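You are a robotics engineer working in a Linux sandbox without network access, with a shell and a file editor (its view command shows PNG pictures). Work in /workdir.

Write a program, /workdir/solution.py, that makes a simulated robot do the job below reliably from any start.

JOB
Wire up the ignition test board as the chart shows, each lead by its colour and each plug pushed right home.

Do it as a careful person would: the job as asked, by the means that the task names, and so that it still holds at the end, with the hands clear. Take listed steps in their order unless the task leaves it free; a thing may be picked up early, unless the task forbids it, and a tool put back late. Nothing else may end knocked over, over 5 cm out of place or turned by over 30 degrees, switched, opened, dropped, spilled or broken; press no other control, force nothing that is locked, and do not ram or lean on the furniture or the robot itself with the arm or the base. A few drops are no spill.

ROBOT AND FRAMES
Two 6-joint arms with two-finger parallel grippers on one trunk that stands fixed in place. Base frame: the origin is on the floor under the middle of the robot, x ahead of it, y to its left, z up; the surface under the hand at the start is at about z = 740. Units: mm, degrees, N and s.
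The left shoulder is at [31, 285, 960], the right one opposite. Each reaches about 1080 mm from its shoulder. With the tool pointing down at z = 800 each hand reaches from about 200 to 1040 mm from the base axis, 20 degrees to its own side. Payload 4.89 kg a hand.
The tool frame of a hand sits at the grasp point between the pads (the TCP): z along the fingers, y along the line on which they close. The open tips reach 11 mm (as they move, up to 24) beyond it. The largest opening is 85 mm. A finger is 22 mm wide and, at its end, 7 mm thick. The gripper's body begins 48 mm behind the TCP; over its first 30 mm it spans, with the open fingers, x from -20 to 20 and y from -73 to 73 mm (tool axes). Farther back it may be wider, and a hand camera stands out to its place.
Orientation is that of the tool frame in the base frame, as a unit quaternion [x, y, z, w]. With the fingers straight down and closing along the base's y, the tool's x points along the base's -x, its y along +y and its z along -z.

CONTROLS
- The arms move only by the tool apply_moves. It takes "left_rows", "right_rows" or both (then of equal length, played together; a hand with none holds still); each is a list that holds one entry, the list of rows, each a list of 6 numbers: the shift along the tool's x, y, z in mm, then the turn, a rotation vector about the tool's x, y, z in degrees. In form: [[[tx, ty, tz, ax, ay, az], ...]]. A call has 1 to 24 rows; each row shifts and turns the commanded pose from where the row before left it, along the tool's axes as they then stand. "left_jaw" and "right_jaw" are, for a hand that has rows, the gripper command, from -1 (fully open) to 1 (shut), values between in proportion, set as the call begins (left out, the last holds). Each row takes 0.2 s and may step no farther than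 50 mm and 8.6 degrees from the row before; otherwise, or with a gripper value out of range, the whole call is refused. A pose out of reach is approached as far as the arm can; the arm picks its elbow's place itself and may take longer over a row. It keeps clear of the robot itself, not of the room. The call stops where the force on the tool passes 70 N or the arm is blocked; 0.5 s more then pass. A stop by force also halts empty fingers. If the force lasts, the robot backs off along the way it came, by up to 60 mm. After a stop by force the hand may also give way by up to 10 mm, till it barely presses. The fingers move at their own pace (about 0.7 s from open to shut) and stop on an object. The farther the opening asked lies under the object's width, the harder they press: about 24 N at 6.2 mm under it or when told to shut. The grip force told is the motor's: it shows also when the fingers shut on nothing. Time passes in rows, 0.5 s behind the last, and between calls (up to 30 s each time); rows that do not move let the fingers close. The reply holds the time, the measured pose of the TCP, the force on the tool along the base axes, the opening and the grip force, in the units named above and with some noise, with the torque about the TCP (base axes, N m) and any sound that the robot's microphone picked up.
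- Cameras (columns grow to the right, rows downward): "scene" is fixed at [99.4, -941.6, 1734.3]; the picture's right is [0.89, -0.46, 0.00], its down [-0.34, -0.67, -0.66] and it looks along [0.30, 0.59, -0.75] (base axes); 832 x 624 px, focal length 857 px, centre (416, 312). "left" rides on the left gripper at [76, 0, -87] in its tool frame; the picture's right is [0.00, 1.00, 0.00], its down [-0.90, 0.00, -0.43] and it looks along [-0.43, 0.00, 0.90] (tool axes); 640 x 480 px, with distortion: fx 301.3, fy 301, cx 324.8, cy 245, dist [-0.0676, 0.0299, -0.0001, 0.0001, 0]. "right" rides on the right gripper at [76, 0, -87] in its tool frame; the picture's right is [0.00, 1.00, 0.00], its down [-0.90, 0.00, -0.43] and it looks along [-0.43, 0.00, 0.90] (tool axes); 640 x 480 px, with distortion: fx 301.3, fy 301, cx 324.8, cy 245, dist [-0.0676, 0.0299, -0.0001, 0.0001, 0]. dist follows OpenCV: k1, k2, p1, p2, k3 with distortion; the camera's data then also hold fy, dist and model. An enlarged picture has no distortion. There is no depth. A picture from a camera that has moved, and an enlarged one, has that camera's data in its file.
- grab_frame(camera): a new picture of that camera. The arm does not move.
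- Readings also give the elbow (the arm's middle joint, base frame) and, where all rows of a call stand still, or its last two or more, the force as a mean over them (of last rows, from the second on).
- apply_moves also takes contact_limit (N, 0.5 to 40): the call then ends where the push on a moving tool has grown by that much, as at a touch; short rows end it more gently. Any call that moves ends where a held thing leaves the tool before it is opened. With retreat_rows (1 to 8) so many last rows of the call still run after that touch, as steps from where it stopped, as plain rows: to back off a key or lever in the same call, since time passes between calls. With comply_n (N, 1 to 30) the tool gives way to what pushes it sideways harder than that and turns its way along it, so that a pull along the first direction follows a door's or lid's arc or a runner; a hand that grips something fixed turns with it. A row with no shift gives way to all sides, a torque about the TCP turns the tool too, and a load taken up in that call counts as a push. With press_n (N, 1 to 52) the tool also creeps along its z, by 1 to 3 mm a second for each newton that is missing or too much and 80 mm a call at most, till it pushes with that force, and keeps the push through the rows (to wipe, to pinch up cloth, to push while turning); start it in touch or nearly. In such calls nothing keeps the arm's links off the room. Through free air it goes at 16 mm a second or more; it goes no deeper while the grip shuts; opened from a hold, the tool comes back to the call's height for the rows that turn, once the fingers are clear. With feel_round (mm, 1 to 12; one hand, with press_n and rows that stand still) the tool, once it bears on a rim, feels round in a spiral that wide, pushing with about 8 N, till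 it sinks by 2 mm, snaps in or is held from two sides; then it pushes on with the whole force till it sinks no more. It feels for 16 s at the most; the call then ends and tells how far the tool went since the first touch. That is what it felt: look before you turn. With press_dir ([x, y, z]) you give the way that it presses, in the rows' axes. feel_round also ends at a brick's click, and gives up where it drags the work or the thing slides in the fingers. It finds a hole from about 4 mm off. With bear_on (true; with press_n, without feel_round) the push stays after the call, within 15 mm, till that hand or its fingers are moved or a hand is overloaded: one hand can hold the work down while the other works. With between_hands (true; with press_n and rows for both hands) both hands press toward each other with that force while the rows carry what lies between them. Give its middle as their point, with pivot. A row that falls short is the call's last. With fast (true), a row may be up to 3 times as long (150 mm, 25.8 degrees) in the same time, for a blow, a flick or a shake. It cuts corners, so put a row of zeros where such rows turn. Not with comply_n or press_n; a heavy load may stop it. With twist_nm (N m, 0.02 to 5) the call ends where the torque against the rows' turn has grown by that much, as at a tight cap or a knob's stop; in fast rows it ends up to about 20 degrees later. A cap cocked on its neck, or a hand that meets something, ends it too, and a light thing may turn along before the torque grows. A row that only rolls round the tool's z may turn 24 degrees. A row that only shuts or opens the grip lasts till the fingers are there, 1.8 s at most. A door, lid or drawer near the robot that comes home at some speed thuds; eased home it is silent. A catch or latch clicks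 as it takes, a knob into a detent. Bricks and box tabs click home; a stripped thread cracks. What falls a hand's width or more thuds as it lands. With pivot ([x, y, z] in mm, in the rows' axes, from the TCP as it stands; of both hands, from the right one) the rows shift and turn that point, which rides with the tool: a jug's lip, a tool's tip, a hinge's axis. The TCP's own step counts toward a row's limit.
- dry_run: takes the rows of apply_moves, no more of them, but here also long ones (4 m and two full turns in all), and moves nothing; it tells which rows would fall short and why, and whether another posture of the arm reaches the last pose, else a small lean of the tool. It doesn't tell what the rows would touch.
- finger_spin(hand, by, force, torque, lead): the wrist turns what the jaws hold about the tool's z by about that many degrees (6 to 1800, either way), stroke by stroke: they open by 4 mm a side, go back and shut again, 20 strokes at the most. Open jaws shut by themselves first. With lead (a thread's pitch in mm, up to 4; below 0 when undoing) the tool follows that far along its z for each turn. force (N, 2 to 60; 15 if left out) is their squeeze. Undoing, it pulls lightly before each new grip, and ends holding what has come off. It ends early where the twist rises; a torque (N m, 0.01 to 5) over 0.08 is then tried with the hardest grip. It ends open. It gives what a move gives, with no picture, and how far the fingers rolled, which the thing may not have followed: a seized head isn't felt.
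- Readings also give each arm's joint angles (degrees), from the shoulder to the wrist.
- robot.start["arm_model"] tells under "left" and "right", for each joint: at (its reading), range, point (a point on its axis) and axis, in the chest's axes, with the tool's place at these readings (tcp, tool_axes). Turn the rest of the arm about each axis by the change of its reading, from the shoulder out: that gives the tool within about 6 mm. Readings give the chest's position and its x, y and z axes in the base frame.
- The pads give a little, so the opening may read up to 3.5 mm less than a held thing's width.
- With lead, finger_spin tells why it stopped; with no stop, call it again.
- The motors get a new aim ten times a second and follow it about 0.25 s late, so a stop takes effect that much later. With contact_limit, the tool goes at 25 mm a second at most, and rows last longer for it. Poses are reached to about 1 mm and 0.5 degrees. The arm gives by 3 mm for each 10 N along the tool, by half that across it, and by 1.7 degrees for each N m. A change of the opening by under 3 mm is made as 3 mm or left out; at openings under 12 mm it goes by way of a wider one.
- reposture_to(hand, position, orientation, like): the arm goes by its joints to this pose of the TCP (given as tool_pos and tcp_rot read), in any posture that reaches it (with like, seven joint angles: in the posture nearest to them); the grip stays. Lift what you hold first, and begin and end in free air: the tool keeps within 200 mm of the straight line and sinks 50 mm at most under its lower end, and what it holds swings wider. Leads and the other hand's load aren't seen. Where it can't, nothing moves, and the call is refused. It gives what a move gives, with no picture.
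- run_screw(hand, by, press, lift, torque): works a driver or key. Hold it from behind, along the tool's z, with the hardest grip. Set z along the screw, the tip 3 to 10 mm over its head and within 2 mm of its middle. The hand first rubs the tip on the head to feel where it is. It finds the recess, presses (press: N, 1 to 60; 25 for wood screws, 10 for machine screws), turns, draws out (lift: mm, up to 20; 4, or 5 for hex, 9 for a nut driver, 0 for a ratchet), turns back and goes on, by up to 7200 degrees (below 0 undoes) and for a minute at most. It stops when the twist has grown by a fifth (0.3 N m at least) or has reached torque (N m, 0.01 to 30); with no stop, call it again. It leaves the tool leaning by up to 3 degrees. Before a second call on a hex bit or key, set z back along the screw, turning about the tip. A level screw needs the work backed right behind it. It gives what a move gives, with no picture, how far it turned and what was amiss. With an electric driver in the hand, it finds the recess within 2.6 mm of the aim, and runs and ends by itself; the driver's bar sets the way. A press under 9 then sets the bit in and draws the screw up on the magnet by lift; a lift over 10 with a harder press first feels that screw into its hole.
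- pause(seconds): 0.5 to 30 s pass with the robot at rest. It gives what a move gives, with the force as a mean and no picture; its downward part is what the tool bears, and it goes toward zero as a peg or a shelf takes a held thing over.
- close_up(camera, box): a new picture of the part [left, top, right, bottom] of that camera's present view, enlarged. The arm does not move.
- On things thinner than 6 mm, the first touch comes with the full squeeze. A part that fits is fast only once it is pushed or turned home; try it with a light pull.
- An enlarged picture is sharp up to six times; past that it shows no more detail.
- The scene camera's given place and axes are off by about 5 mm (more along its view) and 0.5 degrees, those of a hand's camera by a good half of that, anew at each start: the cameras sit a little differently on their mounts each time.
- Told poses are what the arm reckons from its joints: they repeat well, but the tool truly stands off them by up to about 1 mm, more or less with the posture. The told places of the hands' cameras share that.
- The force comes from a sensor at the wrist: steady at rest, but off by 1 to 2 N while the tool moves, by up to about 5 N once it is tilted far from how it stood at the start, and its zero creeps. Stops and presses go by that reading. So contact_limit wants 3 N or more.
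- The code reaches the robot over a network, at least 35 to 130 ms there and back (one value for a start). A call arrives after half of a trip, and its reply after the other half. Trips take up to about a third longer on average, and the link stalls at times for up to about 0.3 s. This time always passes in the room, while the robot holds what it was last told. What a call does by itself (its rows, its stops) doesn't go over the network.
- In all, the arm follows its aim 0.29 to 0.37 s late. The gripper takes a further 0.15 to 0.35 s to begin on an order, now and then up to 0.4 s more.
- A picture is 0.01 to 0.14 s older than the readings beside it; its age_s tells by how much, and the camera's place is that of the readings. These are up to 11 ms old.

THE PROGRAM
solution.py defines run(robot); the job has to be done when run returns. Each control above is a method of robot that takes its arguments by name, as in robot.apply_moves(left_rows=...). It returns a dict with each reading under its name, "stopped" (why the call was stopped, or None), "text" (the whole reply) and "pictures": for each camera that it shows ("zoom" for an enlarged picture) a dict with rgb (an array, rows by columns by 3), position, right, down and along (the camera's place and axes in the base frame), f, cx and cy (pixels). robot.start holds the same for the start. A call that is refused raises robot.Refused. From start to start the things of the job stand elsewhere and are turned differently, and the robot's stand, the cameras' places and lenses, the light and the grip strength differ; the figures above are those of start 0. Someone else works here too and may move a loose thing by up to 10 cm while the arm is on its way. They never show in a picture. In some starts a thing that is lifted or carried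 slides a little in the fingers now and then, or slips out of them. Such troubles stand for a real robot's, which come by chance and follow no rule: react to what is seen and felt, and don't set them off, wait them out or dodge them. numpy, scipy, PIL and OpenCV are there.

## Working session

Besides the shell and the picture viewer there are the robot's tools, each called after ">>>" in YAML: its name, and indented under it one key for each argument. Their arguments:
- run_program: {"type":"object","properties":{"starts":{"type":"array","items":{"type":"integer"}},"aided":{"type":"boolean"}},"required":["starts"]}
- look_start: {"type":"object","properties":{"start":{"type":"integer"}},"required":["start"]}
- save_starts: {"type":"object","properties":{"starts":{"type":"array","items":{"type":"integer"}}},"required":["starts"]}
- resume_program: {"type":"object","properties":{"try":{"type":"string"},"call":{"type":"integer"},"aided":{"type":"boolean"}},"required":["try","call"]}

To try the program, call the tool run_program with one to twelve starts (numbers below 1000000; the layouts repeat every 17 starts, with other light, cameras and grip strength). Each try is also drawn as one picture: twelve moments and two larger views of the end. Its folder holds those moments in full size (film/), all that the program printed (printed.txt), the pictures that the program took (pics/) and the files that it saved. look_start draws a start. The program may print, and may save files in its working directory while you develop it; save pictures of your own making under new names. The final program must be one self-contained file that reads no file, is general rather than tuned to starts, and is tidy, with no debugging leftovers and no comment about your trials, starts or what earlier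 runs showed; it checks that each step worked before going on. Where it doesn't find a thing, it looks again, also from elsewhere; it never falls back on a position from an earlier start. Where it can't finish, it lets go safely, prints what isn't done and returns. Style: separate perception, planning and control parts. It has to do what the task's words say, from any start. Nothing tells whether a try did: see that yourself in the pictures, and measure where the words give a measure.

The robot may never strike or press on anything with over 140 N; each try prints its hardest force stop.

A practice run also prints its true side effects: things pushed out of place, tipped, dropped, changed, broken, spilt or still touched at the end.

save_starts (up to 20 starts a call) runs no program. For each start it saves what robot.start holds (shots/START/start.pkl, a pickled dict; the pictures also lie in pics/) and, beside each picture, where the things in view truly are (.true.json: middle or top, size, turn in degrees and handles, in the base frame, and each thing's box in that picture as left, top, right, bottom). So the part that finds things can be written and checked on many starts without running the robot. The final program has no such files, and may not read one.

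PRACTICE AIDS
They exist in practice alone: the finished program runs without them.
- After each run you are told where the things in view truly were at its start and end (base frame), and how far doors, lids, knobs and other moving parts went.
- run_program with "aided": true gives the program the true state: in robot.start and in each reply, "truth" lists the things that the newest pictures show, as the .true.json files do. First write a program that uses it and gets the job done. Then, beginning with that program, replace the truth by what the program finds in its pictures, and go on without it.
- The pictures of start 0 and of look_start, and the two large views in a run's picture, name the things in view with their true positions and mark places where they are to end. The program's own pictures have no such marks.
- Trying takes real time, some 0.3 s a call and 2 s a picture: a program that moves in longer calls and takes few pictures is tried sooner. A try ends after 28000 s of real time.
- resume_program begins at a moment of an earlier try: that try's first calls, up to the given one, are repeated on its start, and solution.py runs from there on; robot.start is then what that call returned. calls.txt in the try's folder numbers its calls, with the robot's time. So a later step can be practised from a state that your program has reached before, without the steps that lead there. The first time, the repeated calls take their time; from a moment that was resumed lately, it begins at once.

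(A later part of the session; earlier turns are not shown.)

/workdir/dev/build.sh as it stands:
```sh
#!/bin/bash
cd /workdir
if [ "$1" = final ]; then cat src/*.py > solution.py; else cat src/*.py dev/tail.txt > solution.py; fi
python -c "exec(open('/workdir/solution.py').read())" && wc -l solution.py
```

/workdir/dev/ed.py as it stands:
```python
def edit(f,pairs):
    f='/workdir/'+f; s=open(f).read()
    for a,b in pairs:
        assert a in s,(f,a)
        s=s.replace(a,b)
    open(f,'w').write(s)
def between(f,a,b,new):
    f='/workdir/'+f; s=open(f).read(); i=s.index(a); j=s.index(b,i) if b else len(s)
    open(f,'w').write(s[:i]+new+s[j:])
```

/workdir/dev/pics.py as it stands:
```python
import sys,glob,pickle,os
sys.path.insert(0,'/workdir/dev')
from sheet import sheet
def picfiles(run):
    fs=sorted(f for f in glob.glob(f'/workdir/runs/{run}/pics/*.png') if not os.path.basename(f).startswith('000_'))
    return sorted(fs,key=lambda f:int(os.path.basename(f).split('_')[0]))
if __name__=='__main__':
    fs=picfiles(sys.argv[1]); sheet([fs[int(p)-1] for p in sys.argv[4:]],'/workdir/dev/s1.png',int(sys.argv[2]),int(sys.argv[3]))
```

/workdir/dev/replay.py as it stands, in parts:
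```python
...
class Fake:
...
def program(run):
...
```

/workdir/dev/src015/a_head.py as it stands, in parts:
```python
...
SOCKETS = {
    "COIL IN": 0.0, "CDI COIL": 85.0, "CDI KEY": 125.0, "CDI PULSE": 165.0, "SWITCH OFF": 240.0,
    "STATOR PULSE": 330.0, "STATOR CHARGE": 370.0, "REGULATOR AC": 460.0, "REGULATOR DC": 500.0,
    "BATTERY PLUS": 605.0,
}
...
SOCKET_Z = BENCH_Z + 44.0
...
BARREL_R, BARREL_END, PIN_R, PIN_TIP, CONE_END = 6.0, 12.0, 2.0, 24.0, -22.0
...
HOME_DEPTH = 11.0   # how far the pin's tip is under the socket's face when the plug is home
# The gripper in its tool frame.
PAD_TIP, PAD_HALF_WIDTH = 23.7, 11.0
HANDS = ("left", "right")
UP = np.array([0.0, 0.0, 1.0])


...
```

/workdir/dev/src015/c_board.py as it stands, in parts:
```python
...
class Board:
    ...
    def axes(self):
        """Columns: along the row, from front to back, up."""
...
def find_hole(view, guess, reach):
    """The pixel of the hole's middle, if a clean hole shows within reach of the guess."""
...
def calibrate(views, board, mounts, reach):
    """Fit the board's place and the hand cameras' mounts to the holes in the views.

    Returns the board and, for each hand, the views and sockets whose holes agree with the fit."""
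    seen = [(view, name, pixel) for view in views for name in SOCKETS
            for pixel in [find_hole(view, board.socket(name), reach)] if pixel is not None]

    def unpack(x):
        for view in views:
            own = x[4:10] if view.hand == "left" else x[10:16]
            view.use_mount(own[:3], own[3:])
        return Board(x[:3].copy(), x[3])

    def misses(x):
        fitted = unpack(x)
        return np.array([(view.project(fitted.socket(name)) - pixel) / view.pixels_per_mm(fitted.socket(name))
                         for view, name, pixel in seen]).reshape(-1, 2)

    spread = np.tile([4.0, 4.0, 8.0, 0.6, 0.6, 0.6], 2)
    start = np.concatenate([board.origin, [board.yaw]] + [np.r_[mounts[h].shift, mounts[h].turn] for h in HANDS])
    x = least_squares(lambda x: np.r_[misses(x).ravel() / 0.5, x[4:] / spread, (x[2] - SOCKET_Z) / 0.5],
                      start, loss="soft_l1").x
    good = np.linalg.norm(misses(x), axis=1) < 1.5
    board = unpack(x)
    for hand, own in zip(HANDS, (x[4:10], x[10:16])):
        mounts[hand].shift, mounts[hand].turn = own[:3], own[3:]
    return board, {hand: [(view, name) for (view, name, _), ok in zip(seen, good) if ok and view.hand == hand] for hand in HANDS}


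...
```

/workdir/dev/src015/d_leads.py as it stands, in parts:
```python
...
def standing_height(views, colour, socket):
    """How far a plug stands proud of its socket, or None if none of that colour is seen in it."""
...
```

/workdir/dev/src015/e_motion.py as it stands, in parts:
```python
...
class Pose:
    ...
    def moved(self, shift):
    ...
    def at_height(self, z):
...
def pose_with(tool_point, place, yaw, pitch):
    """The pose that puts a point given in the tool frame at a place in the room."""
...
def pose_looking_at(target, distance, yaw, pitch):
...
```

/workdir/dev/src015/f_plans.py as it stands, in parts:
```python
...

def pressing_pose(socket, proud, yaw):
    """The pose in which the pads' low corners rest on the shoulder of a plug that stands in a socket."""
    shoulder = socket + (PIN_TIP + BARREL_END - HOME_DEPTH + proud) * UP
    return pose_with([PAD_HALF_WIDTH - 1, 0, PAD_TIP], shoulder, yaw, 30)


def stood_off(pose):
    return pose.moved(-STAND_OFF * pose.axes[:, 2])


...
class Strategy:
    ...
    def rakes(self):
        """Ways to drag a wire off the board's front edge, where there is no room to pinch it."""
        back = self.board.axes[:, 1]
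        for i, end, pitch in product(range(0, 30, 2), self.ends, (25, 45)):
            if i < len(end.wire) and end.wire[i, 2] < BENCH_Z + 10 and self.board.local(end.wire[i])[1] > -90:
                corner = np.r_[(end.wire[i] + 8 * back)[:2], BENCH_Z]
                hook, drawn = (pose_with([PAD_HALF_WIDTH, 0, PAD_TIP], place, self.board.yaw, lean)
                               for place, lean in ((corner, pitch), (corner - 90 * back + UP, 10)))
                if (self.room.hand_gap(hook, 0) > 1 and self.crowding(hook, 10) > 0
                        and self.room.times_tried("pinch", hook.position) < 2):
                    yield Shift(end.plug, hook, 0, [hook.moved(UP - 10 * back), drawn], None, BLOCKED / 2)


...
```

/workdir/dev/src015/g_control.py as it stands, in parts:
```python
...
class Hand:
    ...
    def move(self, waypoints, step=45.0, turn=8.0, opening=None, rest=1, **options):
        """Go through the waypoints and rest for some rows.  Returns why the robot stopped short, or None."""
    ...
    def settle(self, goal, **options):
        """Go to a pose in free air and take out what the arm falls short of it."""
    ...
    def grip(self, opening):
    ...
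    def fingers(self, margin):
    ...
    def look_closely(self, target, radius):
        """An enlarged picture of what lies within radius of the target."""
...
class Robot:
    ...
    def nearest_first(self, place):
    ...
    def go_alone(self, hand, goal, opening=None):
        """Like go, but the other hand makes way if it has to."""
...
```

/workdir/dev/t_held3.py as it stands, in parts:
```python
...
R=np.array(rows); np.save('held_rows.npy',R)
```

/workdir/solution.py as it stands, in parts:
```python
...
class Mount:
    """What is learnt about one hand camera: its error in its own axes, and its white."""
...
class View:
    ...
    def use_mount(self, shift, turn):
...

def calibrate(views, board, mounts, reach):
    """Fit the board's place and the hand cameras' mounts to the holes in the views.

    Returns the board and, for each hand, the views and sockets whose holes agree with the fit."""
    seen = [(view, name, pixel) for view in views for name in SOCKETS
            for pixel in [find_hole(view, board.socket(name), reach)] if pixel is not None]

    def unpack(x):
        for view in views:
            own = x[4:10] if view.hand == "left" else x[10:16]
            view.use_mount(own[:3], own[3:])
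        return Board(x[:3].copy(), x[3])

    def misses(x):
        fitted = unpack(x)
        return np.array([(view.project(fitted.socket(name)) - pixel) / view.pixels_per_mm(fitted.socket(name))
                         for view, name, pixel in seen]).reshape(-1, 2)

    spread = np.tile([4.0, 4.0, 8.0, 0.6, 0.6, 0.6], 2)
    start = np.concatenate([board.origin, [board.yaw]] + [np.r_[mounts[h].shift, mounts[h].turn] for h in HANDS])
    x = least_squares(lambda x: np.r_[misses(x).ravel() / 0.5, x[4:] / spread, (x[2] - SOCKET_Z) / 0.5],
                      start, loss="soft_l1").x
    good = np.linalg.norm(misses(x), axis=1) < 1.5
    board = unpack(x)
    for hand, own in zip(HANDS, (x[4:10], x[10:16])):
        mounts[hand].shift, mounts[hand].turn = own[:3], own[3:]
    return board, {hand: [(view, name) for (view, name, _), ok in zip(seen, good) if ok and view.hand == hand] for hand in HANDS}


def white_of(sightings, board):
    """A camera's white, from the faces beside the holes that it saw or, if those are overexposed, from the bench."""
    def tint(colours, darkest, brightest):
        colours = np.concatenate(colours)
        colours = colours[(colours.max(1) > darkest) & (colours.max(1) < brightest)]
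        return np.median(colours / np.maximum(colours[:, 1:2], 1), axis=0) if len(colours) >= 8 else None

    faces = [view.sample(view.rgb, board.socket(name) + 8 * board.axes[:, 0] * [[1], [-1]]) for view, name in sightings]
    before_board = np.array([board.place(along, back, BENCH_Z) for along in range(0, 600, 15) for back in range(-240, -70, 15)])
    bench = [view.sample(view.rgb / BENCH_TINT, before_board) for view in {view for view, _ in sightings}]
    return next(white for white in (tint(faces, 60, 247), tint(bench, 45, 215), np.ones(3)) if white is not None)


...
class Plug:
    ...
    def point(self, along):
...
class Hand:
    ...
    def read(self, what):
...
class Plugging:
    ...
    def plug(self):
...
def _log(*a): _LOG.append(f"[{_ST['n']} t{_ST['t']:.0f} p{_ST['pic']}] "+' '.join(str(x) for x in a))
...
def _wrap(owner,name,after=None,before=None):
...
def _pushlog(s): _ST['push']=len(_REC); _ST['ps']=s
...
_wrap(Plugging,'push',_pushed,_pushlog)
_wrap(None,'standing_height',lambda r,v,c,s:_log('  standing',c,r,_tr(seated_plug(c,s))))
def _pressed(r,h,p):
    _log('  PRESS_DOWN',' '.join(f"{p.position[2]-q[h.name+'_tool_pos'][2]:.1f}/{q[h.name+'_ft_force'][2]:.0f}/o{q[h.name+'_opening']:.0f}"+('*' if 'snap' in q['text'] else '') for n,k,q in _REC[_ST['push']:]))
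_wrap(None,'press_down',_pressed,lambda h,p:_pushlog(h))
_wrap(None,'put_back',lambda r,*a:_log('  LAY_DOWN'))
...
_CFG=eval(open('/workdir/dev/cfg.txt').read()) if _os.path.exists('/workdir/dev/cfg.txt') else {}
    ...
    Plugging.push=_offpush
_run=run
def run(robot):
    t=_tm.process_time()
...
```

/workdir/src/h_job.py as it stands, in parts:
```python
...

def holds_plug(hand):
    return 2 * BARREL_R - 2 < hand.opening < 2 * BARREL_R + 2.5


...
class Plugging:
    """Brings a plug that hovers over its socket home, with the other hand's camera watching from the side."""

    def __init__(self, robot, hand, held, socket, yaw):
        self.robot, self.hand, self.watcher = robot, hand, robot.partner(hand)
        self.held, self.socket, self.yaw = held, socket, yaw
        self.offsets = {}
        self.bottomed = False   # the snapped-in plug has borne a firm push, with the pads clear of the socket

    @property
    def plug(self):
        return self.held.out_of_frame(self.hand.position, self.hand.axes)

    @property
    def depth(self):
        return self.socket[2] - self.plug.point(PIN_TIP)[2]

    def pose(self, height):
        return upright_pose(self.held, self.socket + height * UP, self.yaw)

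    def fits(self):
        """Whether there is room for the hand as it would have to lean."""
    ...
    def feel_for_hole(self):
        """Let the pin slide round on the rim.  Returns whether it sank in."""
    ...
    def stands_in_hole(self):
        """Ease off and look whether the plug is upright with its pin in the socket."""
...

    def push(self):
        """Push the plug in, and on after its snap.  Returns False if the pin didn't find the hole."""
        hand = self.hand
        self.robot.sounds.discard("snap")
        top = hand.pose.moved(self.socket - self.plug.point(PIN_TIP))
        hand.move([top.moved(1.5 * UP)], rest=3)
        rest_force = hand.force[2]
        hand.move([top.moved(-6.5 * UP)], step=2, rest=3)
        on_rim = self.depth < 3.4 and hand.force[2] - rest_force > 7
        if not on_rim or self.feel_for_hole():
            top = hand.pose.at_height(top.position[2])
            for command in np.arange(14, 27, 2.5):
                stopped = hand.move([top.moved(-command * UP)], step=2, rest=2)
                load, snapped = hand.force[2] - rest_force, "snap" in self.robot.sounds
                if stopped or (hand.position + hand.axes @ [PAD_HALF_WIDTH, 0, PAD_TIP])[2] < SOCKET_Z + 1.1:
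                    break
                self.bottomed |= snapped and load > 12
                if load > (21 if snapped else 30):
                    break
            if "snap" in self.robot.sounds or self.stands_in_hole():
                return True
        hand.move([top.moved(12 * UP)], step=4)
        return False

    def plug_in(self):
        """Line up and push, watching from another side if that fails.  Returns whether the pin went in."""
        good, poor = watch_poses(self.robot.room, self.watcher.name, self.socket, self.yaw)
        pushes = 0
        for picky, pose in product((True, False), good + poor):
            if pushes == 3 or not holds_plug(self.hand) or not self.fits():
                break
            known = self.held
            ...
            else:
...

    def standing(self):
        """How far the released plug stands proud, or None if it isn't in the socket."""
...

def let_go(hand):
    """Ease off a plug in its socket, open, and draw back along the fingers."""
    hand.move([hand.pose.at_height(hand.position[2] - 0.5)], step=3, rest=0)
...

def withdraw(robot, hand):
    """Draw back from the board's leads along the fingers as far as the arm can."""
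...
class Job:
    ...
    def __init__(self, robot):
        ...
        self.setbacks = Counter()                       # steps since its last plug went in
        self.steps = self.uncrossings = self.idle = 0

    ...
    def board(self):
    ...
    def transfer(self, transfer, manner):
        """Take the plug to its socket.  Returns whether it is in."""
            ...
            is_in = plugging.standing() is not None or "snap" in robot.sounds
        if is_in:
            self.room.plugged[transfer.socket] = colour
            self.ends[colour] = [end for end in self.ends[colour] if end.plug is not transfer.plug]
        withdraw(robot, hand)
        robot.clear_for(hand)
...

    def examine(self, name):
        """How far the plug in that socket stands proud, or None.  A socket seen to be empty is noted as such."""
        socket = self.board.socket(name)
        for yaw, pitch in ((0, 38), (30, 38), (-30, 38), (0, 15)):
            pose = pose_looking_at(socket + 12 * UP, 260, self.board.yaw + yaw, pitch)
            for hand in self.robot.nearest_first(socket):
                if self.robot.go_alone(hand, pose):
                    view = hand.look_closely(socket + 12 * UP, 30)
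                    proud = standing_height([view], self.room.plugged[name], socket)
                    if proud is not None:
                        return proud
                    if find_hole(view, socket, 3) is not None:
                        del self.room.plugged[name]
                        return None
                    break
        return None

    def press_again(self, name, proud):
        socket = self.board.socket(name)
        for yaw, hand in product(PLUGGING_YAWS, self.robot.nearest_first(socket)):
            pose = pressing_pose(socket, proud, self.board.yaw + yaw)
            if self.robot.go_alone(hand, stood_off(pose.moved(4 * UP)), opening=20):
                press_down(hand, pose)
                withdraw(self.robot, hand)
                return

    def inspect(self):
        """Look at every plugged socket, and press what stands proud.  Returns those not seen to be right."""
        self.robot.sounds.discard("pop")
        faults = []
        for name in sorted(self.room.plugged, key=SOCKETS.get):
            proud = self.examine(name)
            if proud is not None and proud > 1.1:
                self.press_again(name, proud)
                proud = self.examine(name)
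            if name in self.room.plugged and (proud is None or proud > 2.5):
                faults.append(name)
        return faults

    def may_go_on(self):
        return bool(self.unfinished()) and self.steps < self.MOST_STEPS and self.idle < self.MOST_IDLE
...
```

View /workdir/dev/s1.png

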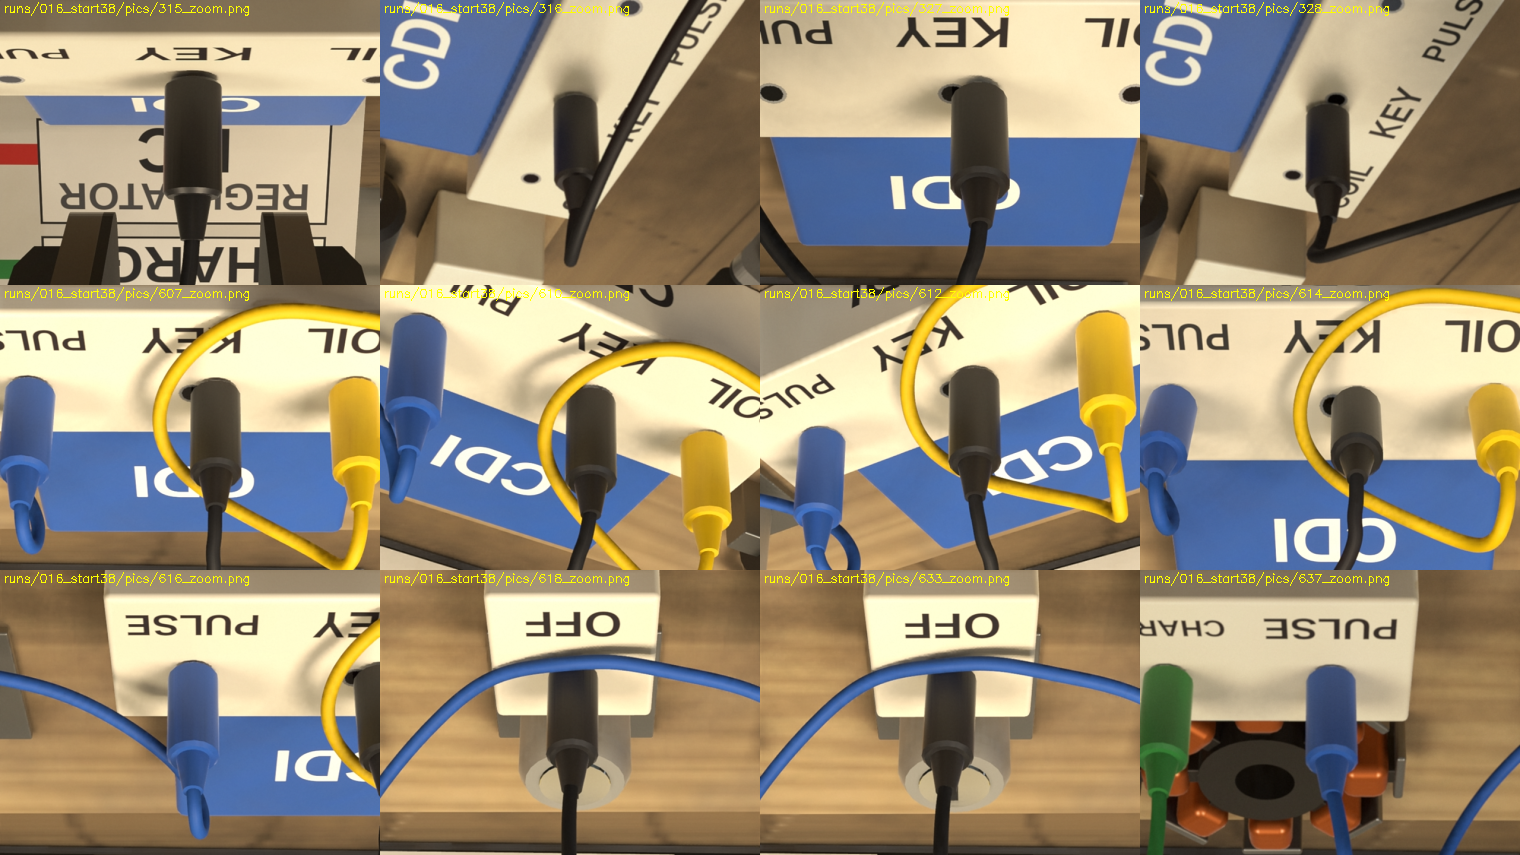

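```bash
cd /workdir && cat dev/lib.py; cat dev/replay3.py; ls runs/016_start39/pics | head -20; cat runs/016_start39/pics/$(ls runs/016_start39/pics | grep json | sed -n 20p) | head -c 700
```

```text
import glob,os,json,pickle,sys,time
src=''.join(open(f).read() for f in sorted(glob.glob('/workdir/src/*.py')))
open('/workdir/dev/_all.py','w').write(src)
exec(compile(src,'/workdir/dev/_all.py','exec'))
from cam import load
from sheet import sheet
def mounts0(): return {h:Mount(np.zeros(3),np.zeros(3),np.ones(3)) for h in HANDS}
np.set_printoptions(precision=2,suppress=True,linewidth=200)
def getdata(i):
    d=pickle.load(open('/workdir/dev/survey.pkl','rb'))[i]; M={h:Mount(*d['M'][h]) for h in HANDS}
    V=[View(load(f),'left' if 'left' in f else 'right',M['left' if 'left' in f else 'right']) for f in d['files']]
    return V,Board(*d['b']),d['plugs']
IDS=[1,2,3,5,6,8,9,11,13,14,15,16]
from replay import *
np.set_printoptions(precision=2,suppress=True,linewidth=200)
out=[]
for run in sys.argv[2:]:
    m=program(run); R=Fake(run); cal=m.calibrate; keep={}
    def w(views,*a):
        r=cal(views,*a); keep['v']=views; keep['b']=r[0]; return r
    m.calibrate=w
    def stop(*a): raise End_('x')
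    m.Job.note_leads=stop
    try: m.run(R)
    except End_: pass
    b=keep['b']; V=keep['v']
    out.append(dict(run=run,files=R.files[:R.p],b=(b.origin,b.yaw),views=[dict(hand=v.hand,position=v.position,axes=v.axes,focal=v.focal,centre=v.centre,white=v.mount.white,hidden=np.packbits(v.hidden)) for v in V]))
pickle.dump(out,open(sys.argv[1],'wb'))
000_left.json
000_left.png
000_right.json
000_right.png
000_scene.json
000_scene.png
002_left.json
002_left.png
004_right.json
004_right.png
007_left.json
007_left.png
009_left.json
009_left.png
012_left.json
012_left.png
014_left.json
014_left.png
016_left.json
016_left.png
{"position": [271.9, -272.2, 895.8], "right": [-0.9999, 0.01, 0.0013], "down": [0.0091, 0.9444, -0.3285], "along": [-0.0045, -0.3285, -0.9445], "f": 755.5, "cx": 339.0, "cy": 92.5, "age_s": 0.086}
```

```bash
cd /workdir && cat dev/replay.py
```

```text
"""replay a recorded run with its own program; dump the arguments of fit_held_plug"""
import sys,pickle,glob,os,cv2,numpy as np,types
from pics import picfiles
class End_(Exception): pass
class Fake:
    class Refused(Exception): pass
    def __init__(s,run):
        s.rec=pickle.load(open(f'/workdir/runs/{run}/rec.pkl','rb')); s.i=0; s.files=picfiles(run); s.p=0; s.truth=[]; s.last=[]
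        s.start=dict(s.rec[0][2]); s.start['pictures']={c:dict(p,rgb=cv2.imread(f'/workdir/runs/{run}/pics/000_{c}.png')[:,:,::-1].copy()) for c,p in s.start['pictures'].items()}
    def __getattr__(s,name):
        def f(**k):
            s.i+=1
            if s.i>=len(s.rec): raise End_('end')
            n,a,q=s.rec[s.i]
            if n!=name: raise End_(f'mismatch {s.i} {n} {name}')
            q=dict(q)
            if name in('close_up','grab_frame'):
                fn=s.files[s.p]; s.p+=1; s.truth=q.get('truth',[]); s.last=(s.last+[fn])[-2:]
                q['pictures']={c:dict(p,rgb=cv2.imread(fn)[:,:,::-1].copy()) for c,p in q['pictures'].items()}
            return q
        return f
def program(run):
    src=open(f'/workdir/runs/{run}/solution.py').read().split('# ---- development harness')[0]
    m=types.ModuleType('prog'); sys.modules['prog']=m; exec(compile(src,run,'exec'),m.__dict__); return m
if __name__=='__main__':
    for run in sys.argv[1:]:
        m=program(run); R=Fake(run); out=[]; fit=m.fit_held_plug; cur={}
        meas=m.Plugging.measure
        def measure(s,*a): cur['s']=s; return meas(s,*a)
        m.Plugging.measure=measure
        def w(views,plug,closing,reach,swing):
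            r=fit(views,plug,closing,reach,swing); s=cur['s']
            c=[t for t in R.truth if t['name']==plug.colour+' plug']
            t=min(c,key=lambda t:np.linalg.norm(t['centre']-plug.point(6))) if c else None
            out.append(dict(run=run,call=R.i,pic=R.p,files=list(R.last),views=[dict(hand=v.hand,position=v.position,axes=v.axes,focal=v.focal,centre=v.centre,white=v.mount.white,hidden=np.packbits(v.hidden)) for v in views],
                plug=(plug.colour,plug.centre,plug.axis),closing=closing,reach=reach,swing=swing,fit=(r.centre,r.axis,r.score),truth=t,socket=s.socket,tcp=s.hand.position,tool=s.hand.axes,opening=s.hand.opening,offsets=dict(s.offsets)))
            return r
        m.fit_held_plug=w
        try: m.run(R)
        except End_ as e: print(run,e)
        print(run,len(out),R.i,len(R.rec),flush=True)
        pickle.dump(out,open(f'/workdir/dev/held_{run}.pkl','wb'))
```

```bash
cd /workdir/dev && nproc && cat > t_zprior.py <<'E'
from replay import *
import inspect,copy
np.set_printoptions(precision=2,suppress=True,linewidth=200)
PRI=(0.5,0.15,0.03)
for run in sys.argv[1:]:
    m=program(run); R=Fake(run); cal=m.calibrate; alt={}; rows=[]
    src=open(f'/workdir/runs/{run}/solution.py').read(); i=src.index('def calibrate'); src=src[i:src.index('def white_of')]
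    def w(views,board,mounts,reach):
        if not alt:
            for p in PRI:
                ns=dict(m.__dict__); exec(src.replace('SOCKET_Z) / 0.5',f'SOCKET_Z) / {p}'),ns)
                M={h:m.Mount(np.zeros(3),np.zeros(3),np.ones(3)) for h in m.HANDS}; b=board
                for re in (12,4): b,s=ns['calibrate'](views,b,M,re)
                alt[p]=(b,M,sum(map(len,s.values())))
                for v in views: v.use_mount(np.zeros(3),np.zeros(3))
        return cal(views,board,mounts,reach)
    m.calibrate=w
    tr=m.track_plug
    def t(view,plug,reach,swing):
        r=tr(view,plug,reach,swing)
        c=[t for t in R.truth if t['name']==plug.colour+' plug']
        if reach==8 and c and r.score>0.25:
            tt=min(c,key=lambda t:np.linalg.norm(t['centre']-r.point(6)))
            if tt['centre'][2]<747.5:
                row=[]
                for p in PRI:
                    M=alt[p][1][view.hand]; view.use_mount(M.shift,M.turn)
                    q=tr(view,m.replace(r,centre=np.r_[r.centre[:2],746.0]),4,8); e=q.point(6)-tt['centre']
                    row.append([e@q.axis,e@np.cross(m.UP,q.axis),e[2]])
                rows.append(row); view.use_mount(view.mount.shift,view.mount.turn)
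        return r
    m.track_plug=t
    try: m.run(R)
    except End_ as e: pass
    rows=np.array(rows)
    x,y=[t for t in R.truth if t['name'].endswith('plug') and t['centre'][2]>780][0]['centre'][:2]
    pickle.dump((rows,{p:(a[0].origin,a[0].yaw,a[2]) for p,a in alt.items()},x,y),open(f'zp_{run}.pkl','wb'))
E
ls ../runs | grep '^01[456]' | OMP_NUM_THREADS=1 xargs -P 4 -n 2 python t_zprior.py 2>&1 | tail; ls zp_* | wc -l
```

```text
2
Still running in the background as job /tmp/bash_jobs.1000/17b87a6ad2fd (pid 22214).
```

```bash
cd /workdir && python - <<'E'
import sys; sys.path.insert(0,'dev')
from ed import *
between('src/h_job.py','''    def push(self):''','''    def plug_in(self):''','''    def drive(self, start, commands, rest_force):
        """Command the hand so far under a pose, step by step, till the push is firm or the pads reach the socket."""
        hand = self.hand
        for command in commands:
            stopped = hand.move([start.moved(-command * UP)], step=2, rest=2)
            load = hand.force[2] - rest_force
            if stopped or (hand.position + hand.axes @ PAD_CORNER)[2] < SOCKET_Z + 1.1:
                return
            self.bottomed |= self.snapped and load > 12
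            if load > (21 if self.snapped else 30):
                return

    def push(self):
        """Push the plug in, and on after its snap.  Returns False if the pin didn't find the hole."""
        hand = self.hand
        self.robot.sounds.discard("snap")
        top = hand.pose.moved(self.socket - self.plug.point(PIN_TIP))
        hand.move([top.moved(1.5 * UP)], rest=3)
        rest_force = hand.force[2]
        hand.move([top.moved(-6.5 * UP)], step=2, rest=3)
        on_rim = self.depth < 3.4 and hand.force[2] - rest_force > 7
        if not on_rim or self.feel_for_hole():
            top = hand.pose.at_height(top.position[2])
            self.drive(top, np.arange(14, 27, 2.5), rest_force)
            if self.snapped or self.stands_in_hole():
                return True
        hand.move([top.moved(12 * UP)], step=4)
        return False

    def push_again(self):
        """Take a higher grip on the plug as it stands in the socket, and push once more."""
        hand = self.hand
        ease_off(hand, 18)
        corner = hand.pose.position + hand.pose.axes @ PAD_CORNER
        higher = hand.pose.moved((SOCKET_Z + (4.5 if self.snapped else 7.5) - corner[2]) * UP)
        hand.move([higher], step=3, rest=3)
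        rest_force = hand.force[2]
        hand.grip(0)
        if holds_plug(hand):
            self.drive(higher, np.arange(5, 16, 2.5), rest_force)

    def seat(self):
        """The socket's place for this hand, whose fingers lie evenly about it while they hold the plug."""
        closing = self.hand.axes[:, 1]
        return np.r_[(self.socket + ((self.hand.position - self.socket) @ closing) * closing)[:2], SOCKET_Z]

''')
between('src/h_job.py','''def let_go(hand):''','''def withdraw(''','''def ease_off(hand, opening):
    """Take the push off a plug in its socket, and open the fingers."""
    hand.move([hand.pose.at_height(hand.position[2] - 0.5)], step=3, rest=0)
    hand.grip(opening)


def let_go(hand):
    ease_off(hand, 22)
    hand.move([stood_off(hand.pose)], step=14)


def press_down(hand, on_shoulder, proud):
    """Push a plug that stands proud home by the barrel's shoulder.  The fingers close well above it, round the cone."""
    over = on_shoulder.moved((max(proud, 0) + 8) * UP)
    hand.move([stood_off(over)], step=20, opening=20, rest=0)
    if not hand.settle(over):
        hand.grip(7)
        hand.move([over], rest=3)
        rest_force = hand.force[2]
        for command in np.arange(3, 16, 2.5):
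            if hand.move([on_shoulder.moved(-command * UP)], step=2, rest=2) or hand.force[2] - rest_force > 22:
                break
    let_go(hand)


''')
between('src/h_job.py','''        let_go(hand)
        proud = plugging.standing()''','''        if is_in:
            self.room.plugged''','''        if not plugging.bottomed:
            plugging.push_again()
        on_shoulder = pressing_pose(plugging.seat(), manner.yaw)
        let_go(hand)
        proud = plugging.standing()
        if proud is not None and (proud > PROUD or not plugging.snapped):
            press_down(hand, on_shoulder, proud)
            proud = plugging.standing()
        is_in = proud is not None or plugging.snapped
''')
between('src/h_job.py','''    def examine(self, name):''','''    def may_go_on(self):''','''    def examine(self, name):
        """How far the plug in that socket stands proud, or None.  A socket seen to be empty is noted as such.

        A wire may hide the plug's foot, so one that doesn't look home is looked at from other sides too."""
        socket, heights = self.board.socket(name), []
        for yaw, pitch in ((0, 38), (30, 38), (-30, 38), (0, 15)):
            pose = pose_looking_at(socket + 12 * UP, 260, self.board.yaw + yaw, pitch)
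            hand = next((hand for hand in self.robot.nearest_first(socket) if self.robot.go_alone(hand, pose)), None)
            if hand is None:
                continue
            view = hand.look_closely(socket + 12 * UP, 30)
            proud = standing_height([view], self.room.plugged[name], socket)
            if proud is not None:
                heights.append(proud)
                if proud <= PROUD:
                    break
            elif find_hole(view, socket, 3) is not None:
                del self.room.plugged[name]
                return None
        return min(heights, default=None)

    def press_again(self, name, proud):
        hand, on_shoulder = self.pressings[name]
        if self.robot.go_alone(hand, stood_off(on_shoulder.moved((proud + 8) * UP)), opening=20):
            press_down(hand, on_shoulder, proud)
            withdraw(self.robot, hand)

    def inspect(self):
        """Look at every plugged socket, and press what stands proud.  Returns those not seen to be right."""
        self.robot.sounds.discard("pop")
        faults = []
        for name in sorted(self.room.plugged, key=SOCKETS.get):
            proud = self.examine(name)
            if proud is not None and proud > PROUD:
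                self.press_again(name, proud)
                proud = self.examine(name)
            if name in self.room.plugged and (proud is None or proud > PROUD):
                faults.append(name)
        return faults

''')
edit('src/h_job.py',[
('''            self.room.plugged[transfer.socket] = colour
''','''            self.room.plugged[transfer.socket] = colour
            self.pressings[transfer.socket] = hand, on_shoulder
'''),
('''        self.steps = self.uncrossings''','''        self.pressings = {}                             # by socket: the hand and pose that press on its plug
        self.steps = self.uncrossings'''),
('''    def pose(self, height):''','''    @property
    def snapped(self):
        return "snap" in self.robot.sounds

    def pose(self, height):'''),
('''def holds_plug(hand):''','''PROUD = 2.0   # a plug that is seen to stand higher than this in its socket hasn't snapped in


def holds_plug(hand):'''),
])
between('src/f_plans.py','def pressing_pose(','def stood_off(','''def pressing_pose(socket, yaw):
    """The pose in which the pads' low corners rest on the shoulder of a plug that is home in a socket."""
    return pose_with(PAD_CORNER - [1, 0, 0], socket + (PIN_TIP + BARREL_END - HOME_DEPTH) * UP, yaw, 30)


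''')
edit('src/f_plans.py',[("pose_with([PAD_HALF_WIDTH, 0, PAD_TIP], place,","pose_with(PAD_CORNER, place,")])
edit('src/a_head.py',[('''PAD_TIP, PAD_HALF_WIDTH = 23.7, 11.0
HANDS''','''PAD_TIP, PAD_HALF_WIDTH = 23.7, 11.0
PAD_CORNER = np.array([PAD_HALF_WIDTH, 0.0, PAD_TIP])   # the low one when the fingers lean forward

HANDS''')])
edit('dev/tail.txt',[
("def _pressed(r,h,p):","def _pressed(r,h,p,pr):"),
("lambda h,p:_pushlog(h))","lambda h,p,pr:_pushlog(h))"),
("_wrap(None,'standing_height'","""def _again(r,s):
    h=s.hand.name
    _log('  AGAIN',s.bottomed,' '.join(f"{(np.array(q[h+'_tool_pos'])+Rotation.from_quat(q[h+'_tcp_rot']).as_matrix()@PAD_CORNER)[2]-784:.1f}/{q[h+'_ft_force'][2]:.0f}/o{q[h+'_opening']:.0f}"+('*' if 'snap' in q['text'] else '') for n,k,q in _REC[_ST['push']:]),'F',s.hand.force)
_wrap(Plugging,'push_again',_again,_pushlog)
_wrap(None,'standing_height'"""),
("_run=run\n","""if _CFG.get('weak'):
    _drive=Plugging.drive; _pd=press_down; _W={'n':0}
    def _wdrive(s,start,commands,rest):
        first=commands[0]>10
        if first: _W['n']+=1; _W['mode']=_CFG['weak'][_W['n']%len(_CFG['weak'])]; _log('  MODE',_W['mode'])
        mode=_W['mode']
        if mode=='again': _drive(s,start,commands,rest); s.bottomed&=not first
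        elif first: _drive(s,start,[9.5],rest)
        elif mode=='regrip': _drive(s,start,commands,rest)
    Plugging.drive=_wdrive
    def press_down(h,p,pr):
        if _W['mode']=='late' and sys._getframe(1).f_code.co_name!='press_again': return
        _pd(h,p,pr)
    import sys
_run=run
"""),
])
E
sed -i 's/|PRESS\\|Trace/|PRESS\\|AGAIN\\|MODE\\|Trace/' dev/g.sh; cat dev/g.sh | head -3 | cut -c1-150; dev/build.sh
```

```text
#!/bin/bash
# compact story of a run
grep "TRANSFER\|SHIFT\|NOPARK\|STOP\|PHANTOM\|LAY\|INSPECT\|TXT\|PRESS\|AGAIN\|MODE\|Trace\|Error" /workdir/runs/$1/log.txt | grep -v "heard: snap\|TX
2172 solution.py
```

```bash
cd /workdir/dev && cat /tmp/bash_jobs.1000/17b87a6ad2fd/stdout | tail -5; python - <<'E'
import pickle,glob,numpy as np
np.set_printoptions(precision=2,suppress=True,linewidth=200)
A=[]
for f in sorted(glob.glob('zp_*.pkl')):
    rows,b,x,y=pickle.load(open(f,'rb')); A.append(rows)
    print(f[3:-4],len(rows),' | '.join(f"dz{b[p][0][2]-784:5.1f} dx{b[p][0][0]-x:5.1f} n{b[p][2]} al{rows[:,i,0].mean():5.1f} z{rows[:,i,2].mean():5.1f}" for i,p in enumerate(b)))
A=np.concatenate(A); print(A.mean(0),A.std(0),sep='\n')
E
```

```text
All five leads are plugged in as the chart shows.
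All five leads are plugged in as the chart shows.
All five leads are plugged in as the chart shows.
All five leads are plugged in as the chart shows.
19
015_start35 10 dz -1.0 dx -0.8 n80 al  0.9 z -0.1 | dz -0.4 dx -0.6 n80 al  0.4 z -0.0 | dz -0.0 dx -0.5 n78 al  0.0 z  0.1
015_start36 10 dz -0.7 dx -0.4 n80 al  1.0 z -0.2 | dz -0.3 dx -0.3 n80 al  0.6 z -0.2 | dz -0.0 dx -0.3 n80 al  0.4 z -0.2
015_start37 10 dz  0.5 dx -1.3 n77 al  0.2 z  0.1 | dz  0.1 dx -1.3 n77 al  0.5 z  0.0 | dz  0.0 dx -1.2 n78 al  0.6 z  0.1
015_start38 10 dz -1.2 dx -1.0 n79 al  2.2 z  0.2 | dz -0.5 dx -0.8 n77 al  1.6 z  0.4 | dz -0.0 dx -0.7 n75 al  1.1 z  0.4
015_start39 10 dz -1.0 dx -0.5 n83 al  1.1 z -0.1 | dz -0.5 dx -0.5 n82 al  0.7 z  0.1 | dz -0.0 dx -0.4 n81 al  0.3 z  0.1
015_start40 10 dz  1.0 dx  1.7 n83 al -0.4 z  0.2 | dz  0.5 dx  1.6 n83 al  0.0 z  0.2 | dz  0.0 dx  1.5 n83 al  0.4 z  0.2
015_start41 10 dz  1.0 dx  1.1 n81 al -0.5 z  0.1 | dz  0.6 dx  1.0 n80 al -0.2 z  0.1 | dz  0.0 dx  0.9 n80 al  0.2 z  0.0
015_start42 10 dz  0.9 dx  1.1 n78 al -0.3 z  0.1 | dz  0.4 dx  1.0 n78 al  0.1 z  0.1 | dz  0.0 dx  0.9 n77 al  0.4 z  0.0
015_start44 10 dz -0.4 dx  0.3 n80 al  1.0 z  0.1 | dz -0.1 dx  0.3 n80 al  0.8 z  0.2 | dz -0.0 dx  0.3 n80 al  0.7 z  0.2
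016_start38 10 dz -1.3 dx -1.0 n80 al  2.4 z  0.1 | dz -0.6 dx -0.8 n79 al  1.7 z  0.2 | dz -0.0 dx -0.7 n76 al  1.1 z  0.4
016_start39 10 dz -0.7 dx -0.4 n83 al  0.8 z -0.0 | dz -0.3 dx -0.4 n83 al  0.5 z  0.0 | dz -0.0 dx -0.4 n82 al  0.3 z  0.1
016_start43 10 dz -0.2 dx -1.3 n83 al  0.3 z -0.0 | dz -0.0 dx -1.3 n83 al  0.2 z  0.0 | dz -0.0 dx -1.3 n83 al  0.2 z  0.0
016_start45 9 dz -0.6 dx -1.4 n85 al  1.2 z -0.2 | dz -0.2 dx -1.3 n85 al  0.9 z -0.1 | dz -0.0 dx -1.2 n84 al  0.7 z -0.1
016_start46 10 dz  0.8 dx -0.6 n80 al -0.3 z -0.1 | dz  0.2 dx -0.7 n80 al  0.2 z -0.1 | dz  0.0 dx -0.8 n80 al  0.4 z -0.2
016_start47 10 dz  0.4 dx  2.2 n79 al -0.4 z  0.6 | dz  0.1 dx  2.1 n80 al -0.1 z  0.6 | dz  0.0 dx  2.1 n80 al -0.0 z  0.5
016_start48 10 dz  1.2 dx  0.6 n83 al -0.1 z  0.2 | dz  0.6 dx  0.5 n83 al  0.3 z  0.1 | dz  0.0 dx  0.4 n83 al  0.7 z  0.0
016_start49 11 dz -0.8 dx  0.4 n82 al  1.0 z  0.0 | dz -0.2 dx  0.5 n82 al  0.5 z  0.1 | dz -0.0 dx  0.6 n81 al  0.3 z  0.1
016_start50 10 dz -0.2 dx -2.0 n80 al  0.2 z  0.0 | dz -0.0 dx -2.0 n80 al  0.1 z -0.1 | dz -0.0 dx -2.0 n80 al  0.1 z -0.2
016_start51 10 dz  0.5 dx  2.1 n83 al  0.5 z -0.2 | dz  0.1 dx  2.0 n83 al  0.8 z -0.3 | dz  0.0 dx  1.9 n84 al  0.9 z -0.3
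[[ 0.57 -0.14  0.04]
 [ 0.5  -0.15  0.07]
 [ 0.46 -0.16  0.08]]
[[1.29 1.21 0.51]
 [1.13 1.22 0.54]
 [1.06 1.23 0.53]]
```

```bash
cd /workdir && python - <<'E'
import sys; sys.path.insert(0,'dev')
from ed import *
edit('src/c_board.py',[("(x[2] - SOCKET_Z) / 0.5]","(x[2] - SOCKET_Z) / 0.05]")])
E
echo "{'weak':['again','regrip','shoulder','again','shoulder','regrip','late']}" > dev/cfg.txt; dev/build.sh
```

```text
2172 solution.py
```

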